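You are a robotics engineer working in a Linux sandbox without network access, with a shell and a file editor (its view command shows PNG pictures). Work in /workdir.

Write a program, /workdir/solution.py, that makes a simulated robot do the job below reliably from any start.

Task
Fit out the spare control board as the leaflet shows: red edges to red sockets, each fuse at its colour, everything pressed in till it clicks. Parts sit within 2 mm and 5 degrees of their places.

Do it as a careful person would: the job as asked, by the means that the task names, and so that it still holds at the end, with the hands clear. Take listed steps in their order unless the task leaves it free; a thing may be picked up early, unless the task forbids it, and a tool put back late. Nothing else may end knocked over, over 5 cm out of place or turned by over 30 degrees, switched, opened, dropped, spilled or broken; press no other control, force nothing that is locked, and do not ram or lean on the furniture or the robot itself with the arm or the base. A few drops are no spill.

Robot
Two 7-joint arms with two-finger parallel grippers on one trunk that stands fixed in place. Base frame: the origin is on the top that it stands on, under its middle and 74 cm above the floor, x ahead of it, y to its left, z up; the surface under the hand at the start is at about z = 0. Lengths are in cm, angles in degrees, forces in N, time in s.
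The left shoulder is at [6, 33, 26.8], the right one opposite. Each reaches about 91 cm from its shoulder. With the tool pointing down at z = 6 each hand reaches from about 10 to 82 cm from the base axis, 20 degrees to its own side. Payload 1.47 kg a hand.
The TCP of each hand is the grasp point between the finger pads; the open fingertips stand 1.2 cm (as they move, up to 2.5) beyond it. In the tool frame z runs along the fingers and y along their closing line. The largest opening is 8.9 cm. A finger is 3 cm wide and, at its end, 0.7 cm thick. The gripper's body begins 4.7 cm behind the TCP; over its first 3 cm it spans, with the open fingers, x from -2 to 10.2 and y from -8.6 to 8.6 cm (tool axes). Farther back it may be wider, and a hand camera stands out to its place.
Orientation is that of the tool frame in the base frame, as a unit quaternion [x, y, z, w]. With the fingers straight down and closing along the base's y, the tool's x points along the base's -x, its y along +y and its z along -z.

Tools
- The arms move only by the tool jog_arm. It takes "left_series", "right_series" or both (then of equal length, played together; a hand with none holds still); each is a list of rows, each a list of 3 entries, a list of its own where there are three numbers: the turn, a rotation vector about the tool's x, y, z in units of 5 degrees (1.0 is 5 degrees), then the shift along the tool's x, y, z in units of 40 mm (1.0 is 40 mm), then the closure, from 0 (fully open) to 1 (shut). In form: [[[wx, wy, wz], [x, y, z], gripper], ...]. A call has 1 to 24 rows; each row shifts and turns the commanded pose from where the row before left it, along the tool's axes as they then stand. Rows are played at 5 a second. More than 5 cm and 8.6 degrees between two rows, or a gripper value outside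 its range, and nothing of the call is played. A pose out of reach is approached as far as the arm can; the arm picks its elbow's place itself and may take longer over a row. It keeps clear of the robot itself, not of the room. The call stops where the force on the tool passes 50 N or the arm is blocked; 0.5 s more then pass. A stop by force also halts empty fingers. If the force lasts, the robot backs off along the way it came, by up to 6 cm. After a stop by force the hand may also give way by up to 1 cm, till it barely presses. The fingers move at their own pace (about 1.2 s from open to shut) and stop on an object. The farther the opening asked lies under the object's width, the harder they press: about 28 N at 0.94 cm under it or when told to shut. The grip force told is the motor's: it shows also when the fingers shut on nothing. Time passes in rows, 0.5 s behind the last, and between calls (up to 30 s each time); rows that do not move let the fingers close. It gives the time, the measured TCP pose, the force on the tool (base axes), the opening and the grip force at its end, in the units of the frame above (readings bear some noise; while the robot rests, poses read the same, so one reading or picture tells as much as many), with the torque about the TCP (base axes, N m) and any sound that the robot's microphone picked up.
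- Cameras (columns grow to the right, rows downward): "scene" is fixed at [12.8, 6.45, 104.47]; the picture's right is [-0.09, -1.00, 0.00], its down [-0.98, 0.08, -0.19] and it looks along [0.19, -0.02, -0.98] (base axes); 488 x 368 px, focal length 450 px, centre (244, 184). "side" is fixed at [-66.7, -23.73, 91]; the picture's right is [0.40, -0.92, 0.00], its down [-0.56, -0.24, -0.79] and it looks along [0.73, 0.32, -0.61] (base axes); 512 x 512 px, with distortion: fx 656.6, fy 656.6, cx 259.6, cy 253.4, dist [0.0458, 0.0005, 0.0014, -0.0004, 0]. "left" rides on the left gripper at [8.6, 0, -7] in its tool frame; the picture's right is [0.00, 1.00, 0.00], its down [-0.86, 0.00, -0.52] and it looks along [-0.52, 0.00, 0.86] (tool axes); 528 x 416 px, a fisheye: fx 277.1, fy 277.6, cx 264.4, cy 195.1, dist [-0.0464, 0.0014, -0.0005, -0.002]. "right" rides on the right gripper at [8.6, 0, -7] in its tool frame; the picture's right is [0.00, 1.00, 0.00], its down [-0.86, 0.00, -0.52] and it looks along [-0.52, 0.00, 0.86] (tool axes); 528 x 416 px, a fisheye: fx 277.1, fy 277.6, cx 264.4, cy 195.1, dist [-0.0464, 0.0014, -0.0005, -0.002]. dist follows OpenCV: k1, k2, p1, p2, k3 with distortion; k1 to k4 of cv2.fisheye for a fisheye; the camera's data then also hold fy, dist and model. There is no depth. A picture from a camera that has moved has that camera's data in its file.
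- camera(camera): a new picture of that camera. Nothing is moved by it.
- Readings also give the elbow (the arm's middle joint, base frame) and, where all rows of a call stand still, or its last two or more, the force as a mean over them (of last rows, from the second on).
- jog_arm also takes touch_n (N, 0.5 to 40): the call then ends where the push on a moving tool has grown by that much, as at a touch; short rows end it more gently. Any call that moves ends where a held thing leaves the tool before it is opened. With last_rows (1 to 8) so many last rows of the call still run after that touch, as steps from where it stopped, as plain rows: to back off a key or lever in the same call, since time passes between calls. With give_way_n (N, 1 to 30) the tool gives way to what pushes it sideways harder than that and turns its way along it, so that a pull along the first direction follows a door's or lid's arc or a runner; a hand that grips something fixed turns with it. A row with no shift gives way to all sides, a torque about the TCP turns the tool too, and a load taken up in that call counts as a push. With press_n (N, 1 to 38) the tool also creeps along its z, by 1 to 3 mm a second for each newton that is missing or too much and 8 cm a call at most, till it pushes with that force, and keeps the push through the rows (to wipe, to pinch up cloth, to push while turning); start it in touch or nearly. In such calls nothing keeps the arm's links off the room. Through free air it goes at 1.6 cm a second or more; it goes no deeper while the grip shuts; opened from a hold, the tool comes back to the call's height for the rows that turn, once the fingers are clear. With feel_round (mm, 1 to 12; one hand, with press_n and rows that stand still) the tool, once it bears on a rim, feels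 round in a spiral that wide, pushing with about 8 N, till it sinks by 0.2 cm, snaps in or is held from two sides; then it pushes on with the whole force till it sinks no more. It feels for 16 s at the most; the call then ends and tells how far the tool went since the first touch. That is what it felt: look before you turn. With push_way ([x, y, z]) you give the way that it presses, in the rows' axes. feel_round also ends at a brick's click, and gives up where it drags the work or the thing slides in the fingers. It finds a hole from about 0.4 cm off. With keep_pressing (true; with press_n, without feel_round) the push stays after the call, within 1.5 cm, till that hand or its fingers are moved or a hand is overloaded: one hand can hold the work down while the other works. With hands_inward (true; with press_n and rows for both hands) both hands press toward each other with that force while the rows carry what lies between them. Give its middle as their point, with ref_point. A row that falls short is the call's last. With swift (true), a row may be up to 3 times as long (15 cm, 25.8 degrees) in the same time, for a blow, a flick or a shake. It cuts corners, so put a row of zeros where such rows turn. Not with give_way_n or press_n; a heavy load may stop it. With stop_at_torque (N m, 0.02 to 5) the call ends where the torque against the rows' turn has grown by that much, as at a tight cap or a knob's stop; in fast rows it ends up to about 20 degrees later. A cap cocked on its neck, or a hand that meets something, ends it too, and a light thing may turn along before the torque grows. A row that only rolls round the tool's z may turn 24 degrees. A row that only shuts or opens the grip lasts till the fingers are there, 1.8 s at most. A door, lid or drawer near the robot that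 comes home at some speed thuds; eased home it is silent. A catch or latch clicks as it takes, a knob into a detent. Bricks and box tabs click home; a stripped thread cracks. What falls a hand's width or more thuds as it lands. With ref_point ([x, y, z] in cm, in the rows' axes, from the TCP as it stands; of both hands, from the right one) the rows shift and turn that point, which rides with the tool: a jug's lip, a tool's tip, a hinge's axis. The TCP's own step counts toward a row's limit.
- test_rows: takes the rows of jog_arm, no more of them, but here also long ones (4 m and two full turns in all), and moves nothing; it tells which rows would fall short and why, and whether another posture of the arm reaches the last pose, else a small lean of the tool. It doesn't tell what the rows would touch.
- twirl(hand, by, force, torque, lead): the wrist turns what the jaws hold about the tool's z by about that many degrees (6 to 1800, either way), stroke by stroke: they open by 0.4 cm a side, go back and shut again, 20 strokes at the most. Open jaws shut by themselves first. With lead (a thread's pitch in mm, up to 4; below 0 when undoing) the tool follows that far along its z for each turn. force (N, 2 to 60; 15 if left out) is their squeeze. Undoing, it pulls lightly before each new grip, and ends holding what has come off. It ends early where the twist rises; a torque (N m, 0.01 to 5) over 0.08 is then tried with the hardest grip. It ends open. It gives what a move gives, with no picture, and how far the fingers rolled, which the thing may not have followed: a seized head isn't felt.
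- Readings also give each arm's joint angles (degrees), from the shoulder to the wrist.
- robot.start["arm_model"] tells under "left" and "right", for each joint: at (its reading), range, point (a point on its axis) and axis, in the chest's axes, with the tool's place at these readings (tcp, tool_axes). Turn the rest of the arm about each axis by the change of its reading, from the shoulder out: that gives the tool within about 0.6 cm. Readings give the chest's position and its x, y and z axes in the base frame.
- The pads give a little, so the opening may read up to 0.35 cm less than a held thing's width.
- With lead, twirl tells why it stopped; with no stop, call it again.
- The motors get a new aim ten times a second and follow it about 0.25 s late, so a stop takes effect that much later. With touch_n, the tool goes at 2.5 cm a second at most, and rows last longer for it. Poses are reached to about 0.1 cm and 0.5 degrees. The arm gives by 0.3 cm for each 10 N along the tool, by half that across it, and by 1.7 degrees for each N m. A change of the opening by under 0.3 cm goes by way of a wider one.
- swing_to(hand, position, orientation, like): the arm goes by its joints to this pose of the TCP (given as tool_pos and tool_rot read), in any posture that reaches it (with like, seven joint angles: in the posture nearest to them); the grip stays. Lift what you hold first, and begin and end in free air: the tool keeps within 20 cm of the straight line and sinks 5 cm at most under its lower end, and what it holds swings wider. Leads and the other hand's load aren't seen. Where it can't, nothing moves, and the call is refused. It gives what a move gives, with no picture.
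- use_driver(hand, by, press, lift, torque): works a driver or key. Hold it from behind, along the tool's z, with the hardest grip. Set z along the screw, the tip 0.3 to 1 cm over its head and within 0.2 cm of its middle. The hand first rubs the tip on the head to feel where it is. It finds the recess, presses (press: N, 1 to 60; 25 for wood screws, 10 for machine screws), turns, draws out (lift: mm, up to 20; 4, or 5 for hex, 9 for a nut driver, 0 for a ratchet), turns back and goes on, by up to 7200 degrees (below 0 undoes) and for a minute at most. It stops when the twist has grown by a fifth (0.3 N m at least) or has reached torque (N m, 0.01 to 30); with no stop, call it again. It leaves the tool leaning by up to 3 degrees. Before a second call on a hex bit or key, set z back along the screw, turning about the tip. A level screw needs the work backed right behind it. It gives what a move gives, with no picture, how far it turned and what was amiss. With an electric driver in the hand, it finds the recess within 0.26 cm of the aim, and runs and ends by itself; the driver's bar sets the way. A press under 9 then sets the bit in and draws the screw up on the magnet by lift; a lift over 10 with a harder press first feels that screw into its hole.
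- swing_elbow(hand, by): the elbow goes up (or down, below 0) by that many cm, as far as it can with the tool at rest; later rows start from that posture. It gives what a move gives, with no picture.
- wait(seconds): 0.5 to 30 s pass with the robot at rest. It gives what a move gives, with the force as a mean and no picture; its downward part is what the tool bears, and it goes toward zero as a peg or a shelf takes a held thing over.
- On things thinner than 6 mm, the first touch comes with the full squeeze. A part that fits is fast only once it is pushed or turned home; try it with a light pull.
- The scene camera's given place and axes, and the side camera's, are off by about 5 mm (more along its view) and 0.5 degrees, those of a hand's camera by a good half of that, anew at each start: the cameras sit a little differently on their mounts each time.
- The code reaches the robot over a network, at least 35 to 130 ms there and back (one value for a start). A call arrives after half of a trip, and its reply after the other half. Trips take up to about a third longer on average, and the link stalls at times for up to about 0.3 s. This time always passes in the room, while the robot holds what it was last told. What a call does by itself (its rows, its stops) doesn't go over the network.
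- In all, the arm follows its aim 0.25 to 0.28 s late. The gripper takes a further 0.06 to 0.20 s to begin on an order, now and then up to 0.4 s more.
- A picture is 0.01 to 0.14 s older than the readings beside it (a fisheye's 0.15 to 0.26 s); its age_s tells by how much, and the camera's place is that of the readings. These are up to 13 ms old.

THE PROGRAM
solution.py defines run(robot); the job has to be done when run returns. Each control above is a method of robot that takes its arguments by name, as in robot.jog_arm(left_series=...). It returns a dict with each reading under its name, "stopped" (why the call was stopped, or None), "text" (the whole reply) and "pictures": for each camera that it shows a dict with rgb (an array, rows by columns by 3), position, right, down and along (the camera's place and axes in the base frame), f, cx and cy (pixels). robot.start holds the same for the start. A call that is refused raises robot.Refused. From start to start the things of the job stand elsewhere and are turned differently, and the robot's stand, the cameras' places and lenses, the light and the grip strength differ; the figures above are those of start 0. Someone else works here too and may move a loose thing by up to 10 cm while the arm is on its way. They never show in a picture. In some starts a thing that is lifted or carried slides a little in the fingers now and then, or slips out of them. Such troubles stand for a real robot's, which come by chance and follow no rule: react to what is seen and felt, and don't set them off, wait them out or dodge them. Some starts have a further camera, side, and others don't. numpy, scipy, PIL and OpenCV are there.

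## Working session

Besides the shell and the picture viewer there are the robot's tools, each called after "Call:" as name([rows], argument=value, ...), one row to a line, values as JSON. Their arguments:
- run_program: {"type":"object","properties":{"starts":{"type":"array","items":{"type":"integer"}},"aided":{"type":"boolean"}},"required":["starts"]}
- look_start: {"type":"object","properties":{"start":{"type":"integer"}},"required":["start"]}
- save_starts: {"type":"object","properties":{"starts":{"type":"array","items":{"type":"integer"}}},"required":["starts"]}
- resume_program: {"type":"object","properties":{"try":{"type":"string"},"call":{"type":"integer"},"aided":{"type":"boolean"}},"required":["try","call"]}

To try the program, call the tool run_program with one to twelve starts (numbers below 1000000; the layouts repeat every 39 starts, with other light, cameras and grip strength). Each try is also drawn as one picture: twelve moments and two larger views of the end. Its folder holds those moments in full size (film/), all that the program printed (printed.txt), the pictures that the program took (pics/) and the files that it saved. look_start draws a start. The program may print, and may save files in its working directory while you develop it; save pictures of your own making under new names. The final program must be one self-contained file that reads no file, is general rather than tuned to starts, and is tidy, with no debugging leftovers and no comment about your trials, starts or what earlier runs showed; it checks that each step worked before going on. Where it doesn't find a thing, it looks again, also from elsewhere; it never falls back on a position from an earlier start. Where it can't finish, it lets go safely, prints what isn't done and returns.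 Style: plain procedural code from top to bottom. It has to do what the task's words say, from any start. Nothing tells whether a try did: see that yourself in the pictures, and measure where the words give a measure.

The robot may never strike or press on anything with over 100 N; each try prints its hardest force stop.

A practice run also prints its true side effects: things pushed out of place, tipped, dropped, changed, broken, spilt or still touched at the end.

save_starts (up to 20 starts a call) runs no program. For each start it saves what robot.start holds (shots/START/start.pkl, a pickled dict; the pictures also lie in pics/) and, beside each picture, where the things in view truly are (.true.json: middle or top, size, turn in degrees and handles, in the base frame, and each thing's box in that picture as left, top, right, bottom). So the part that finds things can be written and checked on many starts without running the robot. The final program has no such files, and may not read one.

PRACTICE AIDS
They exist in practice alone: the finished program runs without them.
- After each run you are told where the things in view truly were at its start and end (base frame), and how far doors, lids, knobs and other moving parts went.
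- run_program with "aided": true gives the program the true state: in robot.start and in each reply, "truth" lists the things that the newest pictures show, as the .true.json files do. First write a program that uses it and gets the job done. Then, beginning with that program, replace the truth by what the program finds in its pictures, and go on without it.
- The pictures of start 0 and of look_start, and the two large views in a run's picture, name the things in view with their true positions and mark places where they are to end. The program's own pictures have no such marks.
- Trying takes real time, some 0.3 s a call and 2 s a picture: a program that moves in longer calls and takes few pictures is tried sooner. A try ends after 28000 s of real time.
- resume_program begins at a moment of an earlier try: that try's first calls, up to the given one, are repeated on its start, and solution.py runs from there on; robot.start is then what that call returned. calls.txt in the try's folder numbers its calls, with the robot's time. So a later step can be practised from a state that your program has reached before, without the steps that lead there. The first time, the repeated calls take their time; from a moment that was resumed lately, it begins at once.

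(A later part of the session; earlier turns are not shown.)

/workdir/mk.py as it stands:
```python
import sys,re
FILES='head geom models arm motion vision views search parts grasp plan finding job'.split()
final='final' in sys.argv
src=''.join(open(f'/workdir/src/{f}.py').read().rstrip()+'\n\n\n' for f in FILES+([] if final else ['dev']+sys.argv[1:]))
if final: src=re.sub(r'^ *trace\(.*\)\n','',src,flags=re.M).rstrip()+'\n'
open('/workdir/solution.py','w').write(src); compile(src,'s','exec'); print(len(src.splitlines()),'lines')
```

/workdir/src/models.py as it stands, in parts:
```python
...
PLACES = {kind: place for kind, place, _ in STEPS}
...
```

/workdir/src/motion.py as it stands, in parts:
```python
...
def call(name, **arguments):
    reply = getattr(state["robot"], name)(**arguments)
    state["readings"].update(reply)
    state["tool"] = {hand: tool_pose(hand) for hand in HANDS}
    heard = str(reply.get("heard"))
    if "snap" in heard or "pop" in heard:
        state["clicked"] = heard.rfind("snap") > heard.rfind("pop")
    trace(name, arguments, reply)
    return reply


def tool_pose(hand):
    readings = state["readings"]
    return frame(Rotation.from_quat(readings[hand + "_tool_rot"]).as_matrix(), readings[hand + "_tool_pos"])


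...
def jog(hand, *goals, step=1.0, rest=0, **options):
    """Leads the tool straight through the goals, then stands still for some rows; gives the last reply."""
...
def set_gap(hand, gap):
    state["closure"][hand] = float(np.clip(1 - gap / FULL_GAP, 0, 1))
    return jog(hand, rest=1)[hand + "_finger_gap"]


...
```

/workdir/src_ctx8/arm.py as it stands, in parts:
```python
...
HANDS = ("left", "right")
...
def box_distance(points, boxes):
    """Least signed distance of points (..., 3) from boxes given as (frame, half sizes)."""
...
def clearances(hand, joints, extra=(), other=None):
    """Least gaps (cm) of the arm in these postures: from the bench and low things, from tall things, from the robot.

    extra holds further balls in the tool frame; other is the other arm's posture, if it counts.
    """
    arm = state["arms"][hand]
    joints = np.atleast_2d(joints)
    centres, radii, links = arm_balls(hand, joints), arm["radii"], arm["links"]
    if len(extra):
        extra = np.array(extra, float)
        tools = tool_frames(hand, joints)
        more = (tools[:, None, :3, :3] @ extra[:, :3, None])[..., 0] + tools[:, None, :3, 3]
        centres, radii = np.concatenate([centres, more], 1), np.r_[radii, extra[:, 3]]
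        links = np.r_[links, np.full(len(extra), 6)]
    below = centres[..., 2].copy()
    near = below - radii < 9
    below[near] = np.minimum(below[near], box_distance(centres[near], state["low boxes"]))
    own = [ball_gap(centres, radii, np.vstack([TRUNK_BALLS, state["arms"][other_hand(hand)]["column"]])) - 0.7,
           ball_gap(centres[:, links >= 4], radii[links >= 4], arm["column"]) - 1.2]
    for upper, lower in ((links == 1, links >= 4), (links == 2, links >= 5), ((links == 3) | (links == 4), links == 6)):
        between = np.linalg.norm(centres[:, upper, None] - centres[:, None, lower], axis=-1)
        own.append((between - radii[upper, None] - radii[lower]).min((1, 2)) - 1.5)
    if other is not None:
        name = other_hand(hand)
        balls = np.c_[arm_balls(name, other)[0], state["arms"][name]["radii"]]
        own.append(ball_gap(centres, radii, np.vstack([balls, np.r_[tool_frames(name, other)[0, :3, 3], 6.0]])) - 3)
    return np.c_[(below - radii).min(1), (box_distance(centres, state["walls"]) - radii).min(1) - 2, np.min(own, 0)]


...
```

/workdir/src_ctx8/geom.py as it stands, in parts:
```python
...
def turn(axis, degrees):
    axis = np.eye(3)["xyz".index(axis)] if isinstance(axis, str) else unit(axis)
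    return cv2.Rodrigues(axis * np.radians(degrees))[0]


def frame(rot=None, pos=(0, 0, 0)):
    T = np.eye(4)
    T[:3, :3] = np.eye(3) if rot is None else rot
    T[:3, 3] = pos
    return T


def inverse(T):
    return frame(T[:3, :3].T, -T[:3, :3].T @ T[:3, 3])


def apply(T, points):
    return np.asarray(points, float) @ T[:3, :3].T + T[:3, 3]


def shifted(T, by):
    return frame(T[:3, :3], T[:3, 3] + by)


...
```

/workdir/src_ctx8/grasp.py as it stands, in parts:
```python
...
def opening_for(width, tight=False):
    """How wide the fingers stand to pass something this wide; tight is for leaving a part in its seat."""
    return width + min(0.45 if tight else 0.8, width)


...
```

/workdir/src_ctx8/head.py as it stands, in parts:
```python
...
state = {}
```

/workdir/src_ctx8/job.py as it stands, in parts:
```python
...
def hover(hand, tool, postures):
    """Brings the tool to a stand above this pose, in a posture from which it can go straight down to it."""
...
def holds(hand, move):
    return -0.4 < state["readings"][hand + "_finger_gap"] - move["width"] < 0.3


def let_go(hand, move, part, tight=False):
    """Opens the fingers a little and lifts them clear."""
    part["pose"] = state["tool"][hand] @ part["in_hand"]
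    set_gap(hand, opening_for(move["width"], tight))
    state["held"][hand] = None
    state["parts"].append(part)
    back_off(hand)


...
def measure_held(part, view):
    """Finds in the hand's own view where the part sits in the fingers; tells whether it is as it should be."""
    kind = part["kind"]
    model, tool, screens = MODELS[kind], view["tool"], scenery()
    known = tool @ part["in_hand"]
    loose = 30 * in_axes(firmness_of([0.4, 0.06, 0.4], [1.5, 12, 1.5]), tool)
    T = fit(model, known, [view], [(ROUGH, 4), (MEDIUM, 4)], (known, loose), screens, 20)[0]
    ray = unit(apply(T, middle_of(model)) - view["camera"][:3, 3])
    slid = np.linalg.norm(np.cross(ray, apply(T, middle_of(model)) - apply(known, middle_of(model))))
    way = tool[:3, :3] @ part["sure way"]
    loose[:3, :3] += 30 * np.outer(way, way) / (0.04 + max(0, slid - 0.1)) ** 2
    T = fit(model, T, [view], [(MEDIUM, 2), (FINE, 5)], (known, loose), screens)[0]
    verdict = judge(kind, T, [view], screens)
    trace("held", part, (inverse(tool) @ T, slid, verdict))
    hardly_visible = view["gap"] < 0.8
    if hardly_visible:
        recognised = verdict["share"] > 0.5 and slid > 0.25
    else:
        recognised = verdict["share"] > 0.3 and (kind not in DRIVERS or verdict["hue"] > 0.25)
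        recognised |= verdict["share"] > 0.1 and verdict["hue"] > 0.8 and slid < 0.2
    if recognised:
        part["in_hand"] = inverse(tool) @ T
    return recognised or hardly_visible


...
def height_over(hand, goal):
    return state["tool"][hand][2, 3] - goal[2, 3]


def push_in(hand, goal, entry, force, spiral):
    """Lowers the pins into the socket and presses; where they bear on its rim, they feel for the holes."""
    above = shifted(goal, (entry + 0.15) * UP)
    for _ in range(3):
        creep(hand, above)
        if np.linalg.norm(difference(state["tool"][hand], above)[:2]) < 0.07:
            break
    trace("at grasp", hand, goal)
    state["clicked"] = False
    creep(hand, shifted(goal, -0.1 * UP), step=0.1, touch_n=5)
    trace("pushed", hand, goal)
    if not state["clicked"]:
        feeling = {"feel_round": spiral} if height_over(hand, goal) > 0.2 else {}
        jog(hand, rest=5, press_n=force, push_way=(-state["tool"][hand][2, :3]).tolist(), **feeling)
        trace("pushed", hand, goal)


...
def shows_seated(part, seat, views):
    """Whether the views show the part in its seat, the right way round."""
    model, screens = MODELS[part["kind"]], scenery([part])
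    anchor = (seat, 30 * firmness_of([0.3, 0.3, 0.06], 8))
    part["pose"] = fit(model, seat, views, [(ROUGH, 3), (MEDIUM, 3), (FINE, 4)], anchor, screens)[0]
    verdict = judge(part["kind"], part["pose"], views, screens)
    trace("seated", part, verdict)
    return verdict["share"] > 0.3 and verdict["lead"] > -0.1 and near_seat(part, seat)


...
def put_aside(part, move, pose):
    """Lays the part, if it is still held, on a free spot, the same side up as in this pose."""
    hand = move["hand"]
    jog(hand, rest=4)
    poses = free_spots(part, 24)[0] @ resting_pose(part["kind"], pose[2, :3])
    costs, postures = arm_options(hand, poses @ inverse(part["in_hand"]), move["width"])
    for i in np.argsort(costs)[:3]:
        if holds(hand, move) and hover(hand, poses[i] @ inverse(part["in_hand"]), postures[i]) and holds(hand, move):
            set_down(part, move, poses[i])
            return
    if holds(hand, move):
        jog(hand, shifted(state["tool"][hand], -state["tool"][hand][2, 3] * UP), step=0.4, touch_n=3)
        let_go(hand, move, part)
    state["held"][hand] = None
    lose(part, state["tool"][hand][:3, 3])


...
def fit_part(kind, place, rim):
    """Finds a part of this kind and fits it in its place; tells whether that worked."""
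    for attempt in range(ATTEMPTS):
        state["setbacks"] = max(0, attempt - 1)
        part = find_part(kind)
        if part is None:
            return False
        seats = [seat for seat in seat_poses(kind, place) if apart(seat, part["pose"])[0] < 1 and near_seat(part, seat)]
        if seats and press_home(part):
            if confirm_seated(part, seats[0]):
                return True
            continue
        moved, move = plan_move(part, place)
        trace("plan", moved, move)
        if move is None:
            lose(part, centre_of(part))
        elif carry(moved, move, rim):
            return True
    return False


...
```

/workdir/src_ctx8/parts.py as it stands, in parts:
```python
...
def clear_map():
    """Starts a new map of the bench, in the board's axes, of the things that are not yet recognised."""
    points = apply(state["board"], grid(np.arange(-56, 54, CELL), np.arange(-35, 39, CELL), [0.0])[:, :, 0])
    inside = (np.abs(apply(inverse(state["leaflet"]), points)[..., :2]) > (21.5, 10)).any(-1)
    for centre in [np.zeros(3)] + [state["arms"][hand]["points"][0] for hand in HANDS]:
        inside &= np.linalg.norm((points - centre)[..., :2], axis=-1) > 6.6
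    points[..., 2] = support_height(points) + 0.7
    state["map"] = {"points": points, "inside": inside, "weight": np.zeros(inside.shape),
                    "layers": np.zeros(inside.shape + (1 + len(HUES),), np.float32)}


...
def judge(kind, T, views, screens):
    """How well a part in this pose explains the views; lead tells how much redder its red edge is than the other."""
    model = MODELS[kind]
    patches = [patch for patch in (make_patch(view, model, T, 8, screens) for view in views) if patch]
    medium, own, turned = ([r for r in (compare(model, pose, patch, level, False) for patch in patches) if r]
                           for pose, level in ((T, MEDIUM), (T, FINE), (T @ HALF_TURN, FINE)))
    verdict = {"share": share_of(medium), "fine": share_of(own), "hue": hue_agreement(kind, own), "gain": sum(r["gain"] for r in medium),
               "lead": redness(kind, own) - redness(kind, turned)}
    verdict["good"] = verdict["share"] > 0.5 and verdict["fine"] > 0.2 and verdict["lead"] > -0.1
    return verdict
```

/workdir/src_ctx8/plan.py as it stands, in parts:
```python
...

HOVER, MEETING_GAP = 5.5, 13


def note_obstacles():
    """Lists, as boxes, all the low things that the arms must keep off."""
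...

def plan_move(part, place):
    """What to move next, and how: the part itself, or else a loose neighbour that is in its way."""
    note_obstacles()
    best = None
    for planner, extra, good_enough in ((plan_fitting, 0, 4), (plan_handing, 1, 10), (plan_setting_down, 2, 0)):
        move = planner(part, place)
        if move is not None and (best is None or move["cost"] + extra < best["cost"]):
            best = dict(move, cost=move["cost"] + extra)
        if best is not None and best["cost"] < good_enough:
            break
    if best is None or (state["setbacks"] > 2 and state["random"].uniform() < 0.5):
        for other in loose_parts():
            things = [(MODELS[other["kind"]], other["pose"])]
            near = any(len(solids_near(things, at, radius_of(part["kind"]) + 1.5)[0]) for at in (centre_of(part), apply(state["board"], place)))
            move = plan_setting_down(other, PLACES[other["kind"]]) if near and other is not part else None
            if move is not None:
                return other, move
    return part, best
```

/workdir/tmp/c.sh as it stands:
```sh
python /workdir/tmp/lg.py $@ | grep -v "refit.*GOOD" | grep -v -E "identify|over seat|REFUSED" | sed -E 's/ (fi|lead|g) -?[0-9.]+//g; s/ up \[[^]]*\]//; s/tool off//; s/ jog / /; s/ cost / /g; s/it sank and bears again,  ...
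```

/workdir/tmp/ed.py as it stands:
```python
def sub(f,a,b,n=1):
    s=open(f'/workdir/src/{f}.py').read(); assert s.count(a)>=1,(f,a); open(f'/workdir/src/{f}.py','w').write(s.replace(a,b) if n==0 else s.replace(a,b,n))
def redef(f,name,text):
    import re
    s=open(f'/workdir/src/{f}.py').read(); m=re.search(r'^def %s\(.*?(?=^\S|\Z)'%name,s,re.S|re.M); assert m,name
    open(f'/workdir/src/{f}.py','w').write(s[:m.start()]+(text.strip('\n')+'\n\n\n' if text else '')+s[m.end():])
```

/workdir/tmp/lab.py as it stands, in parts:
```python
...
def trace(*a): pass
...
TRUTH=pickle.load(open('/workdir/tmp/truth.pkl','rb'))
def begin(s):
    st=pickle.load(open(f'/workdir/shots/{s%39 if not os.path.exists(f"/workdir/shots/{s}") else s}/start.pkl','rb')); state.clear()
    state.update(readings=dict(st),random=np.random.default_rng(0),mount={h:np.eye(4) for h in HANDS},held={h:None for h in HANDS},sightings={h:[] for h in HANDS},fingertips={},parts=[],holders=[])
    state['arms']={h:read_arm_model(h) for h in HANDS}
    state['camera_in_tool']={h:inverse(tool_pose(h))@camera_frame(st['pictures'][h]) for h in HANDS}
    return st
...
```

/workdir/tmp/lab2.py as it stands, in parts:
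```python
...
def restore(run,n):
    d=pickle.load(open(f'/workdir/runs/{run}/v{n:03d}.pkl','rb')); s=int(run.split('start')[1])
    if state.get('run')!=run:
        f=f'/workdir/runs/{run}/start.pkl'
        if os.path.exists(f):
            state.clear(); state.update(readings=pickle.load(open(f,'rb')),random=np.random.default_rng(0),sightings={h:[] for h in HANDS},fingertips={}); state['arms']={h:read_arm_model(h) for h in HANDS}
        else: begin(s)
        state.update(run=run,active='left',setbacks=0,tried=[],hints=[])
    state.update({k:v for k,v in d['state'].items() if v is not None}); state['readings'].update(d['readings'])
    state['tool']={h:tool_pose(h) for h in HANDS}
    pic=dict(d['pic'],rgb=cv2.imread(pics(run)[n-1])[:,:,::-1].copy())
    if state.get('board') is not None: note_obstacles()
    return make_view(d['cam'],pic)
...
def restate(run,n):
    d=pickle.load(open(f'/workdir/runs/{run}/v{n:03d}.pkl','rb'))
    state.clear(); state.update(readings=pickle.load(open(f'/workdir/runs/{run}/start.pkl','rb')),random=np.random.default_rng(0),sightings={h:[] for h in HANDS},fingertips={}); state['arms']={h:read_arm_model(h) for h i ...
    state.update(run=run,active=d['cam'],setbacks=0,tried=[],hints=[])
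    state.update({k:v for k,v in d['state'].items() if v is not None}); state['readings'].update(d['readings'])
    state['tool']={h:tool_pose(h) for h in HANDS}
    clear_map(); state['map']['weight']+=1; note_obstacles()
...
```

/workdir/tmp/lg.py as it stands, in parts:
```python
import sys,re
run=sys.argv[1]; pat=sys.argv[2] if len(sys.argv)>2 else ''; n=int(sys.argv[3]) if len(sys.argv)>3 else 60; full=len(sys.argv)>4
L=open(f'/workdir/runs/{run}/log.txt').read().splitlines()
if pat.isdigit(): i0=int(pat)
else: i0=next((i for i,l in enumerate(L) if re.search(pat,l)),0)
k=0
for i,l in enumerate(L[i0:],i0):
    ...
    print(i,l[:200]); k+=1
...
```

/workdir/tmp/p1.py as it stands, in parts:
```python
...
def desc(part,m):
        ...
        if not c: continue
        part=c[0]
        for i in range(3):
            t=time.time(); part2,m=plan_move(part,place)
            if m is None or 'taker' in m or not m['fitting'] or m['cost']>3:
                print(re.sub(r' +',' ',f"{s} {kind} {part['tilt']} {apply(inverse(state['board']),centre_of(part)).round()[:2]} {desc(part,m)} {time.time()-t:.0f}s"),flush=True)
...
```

```bash
cd /workdir && python tmp/lg.py 023_start37 586 200 | grep -E "PLAN|identify|MOVED|TRAVEL|HEARD|STOP|held|pushed" | sed -E 's/ (fi|lead|g) -?[0-9.]+//g; s/ up \[[^]]*\]//' | cut -c1-165 | head -32
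```

```text
586 PLAN radio module [3.68 -7.77 1.09] [err 0,1,10 tilt 40/41] FIT right cost 3.36 grip 0,0 bite .23 tip [. .94 .9] lean 46 -> 6 to [1.7 -2.6 1.8]
608  held change [-.03 .07 -.03 1.38 .69 -.31] slid .03 sh .89 hue .54 GOOD was [err -18,4,4 tilt 0/4] now [err -9,0,6 tilt 2/4]
612  held change [. .01 . .37 .03 -.14] slid .01 sh .88 hue .54 GOOD was [err -9,4,8 tilt 0/3] now [err -7,5,8 tilt 0/3]
618  jog r t 823.8 [1.62 -1.93 5.72] lean 6 gap 1.49 F [-1.5, -1.0, 1.0] STOP touch
619  pushed tool off [.12 . .45 .16 -.56 -.09]
620  jog r t 827.6 [1.72 -1.97 5.38] lean 5 gap 1.49 F [.0, -2.0, .2] STOP it sank and bears again, or is held from two sides HEARD snap
621  pushed tool off [.22 -.04 .11 .29 .85 -.94]
622  jog r t 829.3 [1.68 -1.92 6.36] lean 6 gap 1.49 F [-.3, -.1, -.2] HEARD pop
706  identify at [-21.2 27.8 .66] [2.1 . . . . . . . .] radio module [-19.9 26.76 5.31] sh .42 hue .42 bad
713  identify at [-21.2 38.6 .65] [5.3 . . . . . . . .] radio module [-22.71 38.51 6.97] sh -.42 hue .29 bad
714  identify at [-20.8 34.6 .65] [7.3 . . . . . . . .] radio module [-18.64 35.18 2.48] sh .71 hue .30 GOOD
720  identify at [-20.8 27. .66] [9.4 . . . . . . . .] radio module [-18.89 25.56 4.69] sh .76 hue .40 GOOD
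721  identify at [-20.8 29.8 .66] [9.6 . . . . . . . .] radio module [-19.62 29.73 3.16] sh .34 hue .44 bad
732 MOVED leaflet ([62.8, 15.7, 13.3], -91.0) ([55.1, 27.4, 13.3], -105.0)
739 MOVED leaflet ([55.1, 27.4, 13.3], -105.0) ([56.3, 26.7, 13.3], -108.0)
744  TRAVEL left stopped [-26. 35. 6. 83. 20. 78. 48.] [12.14 1.89 4.1] [-26. 37. 8. 81. 19. 80. 49.] [11.12 1.87 4.1]
747 MOVED leaflet ([56.3, 26.7, 13.3], -108.0) ([58.5, 24.9, 13.3], -111.0)
754  identify at [-28.8 25. .65] [15.5 . .1 .6 .1 . . . .] radio module [-27.65 25.52 1.88] sh -.04 hue .32 bad
771  swi l t 1069.5 [-28.48 32.57 18.83] lean 18 gap .0 F [-2.3, -.4, 1.4] dq 3 STOP stopped (left hand): the force on the tool passed its limit at 50 N (the reading
772  TRAVEL left stopped [-13. 17. . 106. 14. 42. 127.] [15.89 3.66 4.11] [-12. 20. . 107. 15. 42. 129.] [12.4 2.13 4.11]
775  TRAVEL left stopped [-21. 13. 5. 120. 39. 30. 104.] [12.62 4.59 4.1] [-21. 15. 6. 120. 38. 29. 105.] [11.12 3.56 4.1]
778  TRAVEL left stopped [-16. 27. -10. 97. 40. 58. 75.] [13.08 2.1 4.11] [-15. 28. -9. 98. 39. 57. 76.] [11.12 1.75 4.11]
781 MOVED leaflet ([58.5, 24.9, 13.3], -111.0) ([55.8, 28.7, 14.1], -123.0)
785  identify at [-24. 35. .65] [11.1 . . 1.8 . . .7 . .] radio module [-24.38 32.25 7.38] sh .81 hue .27 GOOD
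786  identify at [-27.6 36.6 .65] [16.8 . . 1.4 . . . . .] radio module [-26.15 34.32 4.89] sh .83 hue .25 GOOD
787  identify at [-22.4 38.6 .65] [8.2 . . 2.1 . . . . .1] radio module [-24.5 35.93 5.65] sh .70 hue .32 GOOD
788  identify at [-28. 38.2 .65] [16.8 . . 1. . . . . .] radio module [-26.86 35.06 4.01] sh .80 hue .33 GOOD
791 MOVED leaflet ([55.8, 28.7, 14.1], -123.0) ([60.4, 15.8, 13.3], -105.0)
795  identify at [8.4 18.2 .69] [15.1 . .1 2.1 .3 .1 . . .1] radio module [8.75 17.45 1.54] sh .71 hue .25 GOOD
796  identify at [6.8 18.2 .69] [14.5 . . 1.1 .2 .2 . . .] radio module [7.41 17.59 1.53] sh .82 hue .30 GOOD
797  identify at [13.2 18.6 .69] [13.6 . .1 .9 . . . .1 .1] radio module [13.29 16.99 1.12] sh -.02 hue .34 bad
808 MOVED leaflet ([60.4, 15.8, 13.3], -105.0) ([61.0, 15.3, 13.3], -103.0)
```

```bash
cd /workdir && cat > tmp/e.py <<'EOF'
exec(open('/workdir/tmp/ed.py').read())
sub('parts','''    verdict["good"] = verdict["share"] > 0.5 and verdict["fine"] > 0.2 and verdict["lead"] > -0.1
''','''    alike = (verdict["share"] > 0.5 and verdict["fine"] > 0.2) or (verdict["fine"] > 0.45 and verdict["hue"] > 0.7)
    verdict["good"] = alike and verdict["lead"] > -0.1
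''')
sub('parts','''    inside = (np.abs(apply(inverse(state["leaflet"]), points)[..., :2]) > (21.5, 10)).any(-1)
''','''    local = apply(inverse(state["leaflet"]), points)
    inside = (np.abs(local[..., 0]) > 24) | (local[..., 1] < -10)
''')
sub('job','''        recognised |= verdict["share"] > 0.1 and verdict["hue"] > 0.8 and slid < 0.2
''','''        recognised |= max(verdict["share"], verdict["fine"]) > 0.1 and verdict["hue"] > 0.75 and slid < 0.2
''')
sub('job','''    return verdict["share"] > 0.3 and verdict["lead"] > -0.1 and near_seat''','''    return (verdict["good"] or verdict["share"] > 0.3) and verdict["lead"] > -0.1 and near_seat''')
sub('job','''def let_go(hand, move, part, tight=False):''','''def carries(hand, move):
    """Whether the fingers still have the part, though maybe not as they took it."""
    return holds(hand, move) or state["readings"][hand + "_finger_gap"] > 0.15


def let_go(hand, move, part, tight=False):''')
sub('job','''    set_gap(hand, opening_for(move["width"], tight))''','''    set_gap(hand, opening_for(max(move["width"], state["readings"][hand + "_finger_gap"]), tight))''')
sub('job','''        if holds(hand, move) and hover(hand, poses[i] @ inverse(part["in_hand"]), postures[i]) and holds(hand, move):''',
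'''        if carries(hand, move) and hover(hand, poses[i] @ inverse(part["in_hand"]), postures[i]) and carries(hand, move):''')
sub('job','''    if holds(hand, move):
        jog(hand, shifted(state["tool"][hand], -state''','''    if carries(hand, move):
        jog(hand, shifted(state["tool"][hand], -state''')
sub('job','''    if not state["clicked"]:
        feeling = {"feel_round": spiral} if height_over(hand, goal) > 0.2 else {}
        jog(hand, rest=5, press_n=force, push_way=(-state["tool"][hand][2, :3]).tolist(), **feeling)
        trace("pushed", hand, goal)
''','''    pressing = {"rest": 5, "press_n": force, "push_way": (-state["tool"][hand][2, :3]).tolist()}
    if not state["clicked"] and height_over(hand, goal) > 0.2:
        jog(hand, feel_round=spiral, **pressing)
        trace("pushed", hand, goal)
    if not state["clicked"] and height_over(hand, goal) < entry - 0.2:
        jog(hand, **pressing)
        trace("pushed", hand, goal)
''')
sub('arm','''(box_distance(centres, state["walls"]) - radii).min(1) - 2, np.min(own, 0)]''','''tall - state["wall margin"], np.min(own, 0)]''')
sub('arm','''    return np.c_[(below - radii).min(1),''','''    tall = (box_distance(centres, state["walls"]) - radii).min(1)
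    return np.c_[(below - radii).min(1),''')
sub('plan','''    best = None
    for planner, extra, good_enough in ((plan_fitting, 0, 4), (plan_handing, 1, 10), (plan_setting_down, 2, 0)):
        move = planner(part, place)
        if move is not None and (best is None or move["cost"] + extra < best["cost"]):
            best = dict(move, cost=move["cost"] + extra)
        if best is not None and best["cost"] < good_enough:
            break
''','''    for state["wall margin"] in WALL_MARGINS:
        best = best_move(part, place)
        if best is not None:
            break
    else:
        state["wall margin"] = WALL_MARGINS[0]
''')
sub('plan','''def plan_move(part, place):''','''def best_move(part, place):
    best = None
    for planner, extra, good_enough in ((plan_fitting, 0, 4), (plan_handing, 1, 10), (plan_setting_down, 2, 0)):
        move = planner(part, place)
        if move is not None and (best is None or move["cost"] + extra < best["cost"]):
            best = dict(move, cost=move["cost"] + extra)
        if best is not None and best["cost"] < good_enough:
            break
    return best


def plan_move(part, place):''')
sub('plan','''HOVER, MEETING_GAP = 5.5, 13
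''','''HOVER, MEETING_GAP = 5.5, 13
# Spare room kept from the leaflet and the walls; it is given up bit by bit for a part that lies close to them.
WALL_MARGINS = (2.0, 0.5, -1.0)
''')
sub('job','''        state["setbacks"] = max(0, attempt - 1)
''','''        state["setbacks"], state["wall margin"] = max(0, attempt - 1), WALL_MARGINS[0]
''')
sub('job','''    state["tool"] = {hand: tool_pose(hand) for hand in HANDS}
    state["arms"]''','''    state["wall margin"] = WALL_MARGINS[0]
    state["tool"] = {hand: tool_pose(hand) for hand in HANDS}
    state["arms"]''')
EOF
python tmp/e.py && sed -i "s/^def begin(s):/state_defaults={'wall margin':2.0}\ndef begin(s):/; s/state.update(readings=dict(st),/state.update(state_defaults,readings=dict(st),/" tmp/lab.py && sed -i "s/state.clear(); state.update(readings=/state.clear(); state.update(state_defaults,readings=/" tmp/lab2.py && cat > tmp/h2.py <<'EOF'
exec(open('/workdir/tmp/lab2.py').read())
exec(open('/workdir/tmp/p1.py').read().split('def desc')[1].split('if len(sys.argv)')[0].join(['def desc','']))
restate('023_start26',228); part=[p for p in state['parts'] if p['kind']=='fan bridge'][0]
for x,y,yaw in((.8,14.2,0),(-5,15.2,0),(-5,16.2,3),(-5,17,3),(-5,14.5,25),(-5,13,90)):
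    part['pose']=state['board']@frame(turn('z',yaw),[x,y,0]); t=time.time()
    p,m=plan_move(part,PLACES['fan bridge']); print(x,y,yaw,state['wall margin'],desc(p,m),'%.0fs'%(time.time()-t))
EOF
python tmp/h2.py; sed -i "s/m\['cost'\]>3:/m['cost']>3 or (os.environ.get('K') and kind.startswith(os.environ['K'])):/" tmp/p1.py; sed -i "s/        part=c\[0\]/        part=c[0]\n        if os.environ.get('K') and not kind.startswith(os.environ['K']):\n            part['pose']=state['board']@frame(None,place); part['seated']=True; continue/" tmp/p1.py; (K=radio python tmp/p1.py $(seq 0 19) > tmp/o1.txt &  K=radio python tmp/p1.py $(seq 20 38) > tmp/o2.txt; wait); cat tmp/o1.txt tmp/o2.txt | grep -v ^start | sed 's/radio module//'
```

```text
0  0 [ 4. -17.] FIT l 4.7 g0 b0.23 [0. 1.1 1.7] ln -25>-25 0s
1  0 [31. 18.] FIT l 2.4 g0 b0.29 [0. 0.7 1.1] ln 0>0 0s
2  0 [23. -7.] down r 5.9 g1 b0.55 [0.4 0. 0.7] ln -15>-15 1s
2  0 [-2. 13.] FIT l 1.8 g0 b0.27 [ 0. -0.6 1.3] ln -6>-6 0s
3  0 [ 8. 12.] FIT l 1.7 g0 b0.29 [0. 0.7 1.1] ln 0>0 0s
4  0 [ 22. -11.] FIT r 4.0 g0 b0.24 [ 0. -1.2 1.7] ln -25>-25 0s
5  0 [24. 2.] FIT r 4.4 g0 b0.23 [0. 1.1 1.7] ln -25>-25 0s
6  0 [ 5. -18.] FIT l 3.9 g0 b0.23 [ 0. -1. 2.] ln -37>-37 0s
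7  0 [21. -0.] FIT r 1.9 g0 b0.28 [0. 0.6 1.1] ln 0>0 0s
8  0 [12. 12.] FIT l 1.6 g0 b0.29 [0. 0.7 1.1] ln 0>0 0s
9  1 [11. 7.] FIT l 1.6 g0 b0.29 [0. 0.7 1.1] ln 0>0 0s
10  0 [ 2. -13.] FIT r 2.6 g0 b0.24 [0. 1. 1.5] ln -15>-15 0s
11  33 [22. 9.] FIT l 2.0 g0 b0.28 [0. 0.6 1.1] ln 33>0 0s
12  41 [2. 8.] down l 9.1 g1 b0.25 [2.2 0. 0.5] ln 29>-12 2s
12  41 [-39. -5.] FIT l 3.3 g0 b0.23 [ 0. -1.2 1.8] ln -30>-30 0s
13  0 [15. 8.] FIT r 1.7 g0 b0.28 [0. 0.6 1.1] ln 0>0 0s
14  0 [10. 15.] FIT l 2.1 g0 b0.29 [0. 0.7 1.1] ln 0>0 0s
15  0 [ 11. -23.] FIT l 4.5 g0 b0.23 [ 0. -1. 2.] ln -37>-37 0s
16  0 [ 10. -12.] FIT l 1.4 g0 b0.29 [0. 0.7 1.1] ln 0>0 0s
17  0 [ 14. -14.] FIT r 2.5 g0 b0.25 [0. 1.1 1.5] ln -15>-15 0s
18  0 [ 11. -12.] FIT r 1.8 g0 b0.29 [0. 0.7 1.1] ln 0>0 0s
19  0 [28. 12.] FIT l 1.7 g0 b0.29 [0. 0.7 1.1] ln 0>0 0s
20  0 [9. 9.] FIT r 2.1 g0 b0.29 [0. 0.7 1.1] ln 0>0 0s
21  0 [46. 11.] FIT l 2.0 g0 b0.24 [ 0. -1.1 1.5] ln -15>-15 0s
22  0 [12. 3.] FIT l 1.9 g0 b0.29 [0. 0.7 1.1] ln 0>0 0s
23  0 [ 10. -14.] FIT l 4.0 g0 b0.24 [ 0. -1.1 1.5] ln -15>-15 0s
24  0 [ 15. -14.] FIT l 2.3 g0 b0.29 [0. 0.7 1.1] ln 0>0 0s
25  0 [6. 9.] FIT l 1.8 g0 b0.29 [0. 0.7 1.1] ln 0>0 0s
26  7 [30. 3.] FIT l 3.6 g0 b0.24 [ 0. -1.2 1.7] ln -26>-25 0s
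27  0 [25. 17.] FIT r 2.5 g0 b0.29 [0. 0.7 1.1] ln 0>0 0s
28  0 [ 2. -18.] FIT r 1.9 g0 b0.29 [0. 0.7 1.1] ln 0>0 0s
29  0 [31. 23.] FIT r 3.4 g0 b0.24 [0. 1. 1.5] ln -15>-15 0s
30  0 [ 2. 12.] FIT l 2.0 g0 b0.29 [0. 0.7 1.1] ln 0>0 0s
31  0 [ 31. -10.] FIT l 2.1 g0 b0.24 [ 0. -1.1 1.5] ln -15>-15 0s
32  0 [ 2. -19.] FIT r 2.7 g0 b0.24 [ 0. -1.1 1.5] ln -15>-15 0s
33  0 [ 24. -16.] FIT l 1.7 g0 b0.29 [0. 0.7 1.1] ln 0>0 0s
34  0 [32. 10.] FIT l 1.8 g0 b0.28 [0. 0.6 1.1] ln 0>0 0s
35  0 [27. -7.] FIT r 5.2 g0 b0.24 [0. 1. 1.5] ln -15>-15 0s
36  25 [-1. -7.] FIT r 3.5 g0 b0.27 [0. 1. 1.2] ln 25>1 0s
37  41 [ 3. -7.] FIT r 2.9 g0 b0.22 [ 0. -1.1 1.8] ln 16>-25 0s
38  0 [ 5. -13.] FIT l 1.8 g0 b0.26 [0. 0.6 1.3] ln -5>-5 0sTraceback (most recent call last):
  File "/workdir/tmp/h2.py", line 3, in <module>
    restate('023_start26',228); part=[p for p in state['parts'] if p['kind']=='fan bridge'][0]
                                     ~~~~~~~~~~~~~~~~~~~~~~~~~~~~~~~~~~~~~~~~~~~~~~~~~~~~~~^^^
IndexError: list index out of range
```

```bash
cd /workdir && sed -i "s/023_start26',228/023_start26',120/" tmp/h2.py && python tmp/h2.py; cat src/x4.py | head -30
```

```text
0.8 14.2 0 2.0 FIT l 1.5 g1 b0.96 [-0.1  0.   2.1] ln -5>-5 1s
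-5 15.2 0 0.5 FIT l 1.3 g1 b0.96 [-0.1  0.   2.1] ln -5>-5 2s
-5 16.2 3 -1.0 FIT l 0.9 g1 b0.99 [-0.  0.  2.] ln -2>-2 3s
-5 17 3 -1.0 FIT l 1.3 g1 b0.97 [0. 0. 2.] ln 1>1 3s
-5 14.5 25 2.0 FIT l 1.4 g1 b0.90 [0.  0.  2.3] ln -15>-15 1s
-5 13 90 2.0 FIT l 0.7 g1 b0.91 [0.1 0.  2.1] ln -5>-5 1s
def _run(robot):
    prepare(robot); views=first_look(); note_obstacles()
    state["parking"] = {hand: choose_parking(hand) for hand in HANDS}
    R=state['random']; state['low boxes'].append((state['board']@frame(None,[0,0,2]),np.array([55,36,2])))
    def err(h,G): return np.kron(np.eye(2),G[:3,:3].T)@deg(difference(state['tool'][h],G))
    def E(h,G): e=err(h,G); return ' '.join('%d'%round(x*100) for x in e[:3])+' a%.1f'%np.linalg.norm(e[3:])
    for h in HANDS:
        take_up(h)
        for i in range(4):
            T=frame(turn('z',R.uniform(0,360))@POINT_DOWN,apply(state['board'],[R.uniform(-8,8),R.uniform(-5,5),16]))
            q,c=find_postures(h,T,travel_balls(h),joints_of(other_hand(h)),1.5,16)[0]
            if not len(q) or not travel(h,T,q): continue
            G=shifted(T,-5*UP); up=lambda z:shifted(G,z*UP)
            for name,opt in (('g30',{'give_way_n':30}),('g8t',{'give_way_n':8,'touch_n':12})):
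                o=[]
                jog(h,shifted(T,np.r_[R.normal(0,.3,2),0])); t=state['readings']['clock']
                for z in (2.2,1.3,.9,.9,.9): jog(h,up(z),**opt); o.append(E(h,up(z)))
                jog(h,up(.5),step=.1,**opt); o.append('desc '+E(h,up(.5))); jog(h,up(0),step=.1,**opt); o.append(E(h,up(0)))
                jog(h,rest=1); o.append('rest '+E(h,up(0))); set_gap(h,2.0+(name=='g30')); o.append(E(h,up(0)))
                log('P',h[0],name,' | '.join(o),'%.0fs'%(state['readings']['clock']-t))
            jog(h,T)
```

```bash
cd /workdir && echo 'STEPS = STEPS[9:]' > src/x6.py && python mk.py x6
```

```text
2515 lines
```

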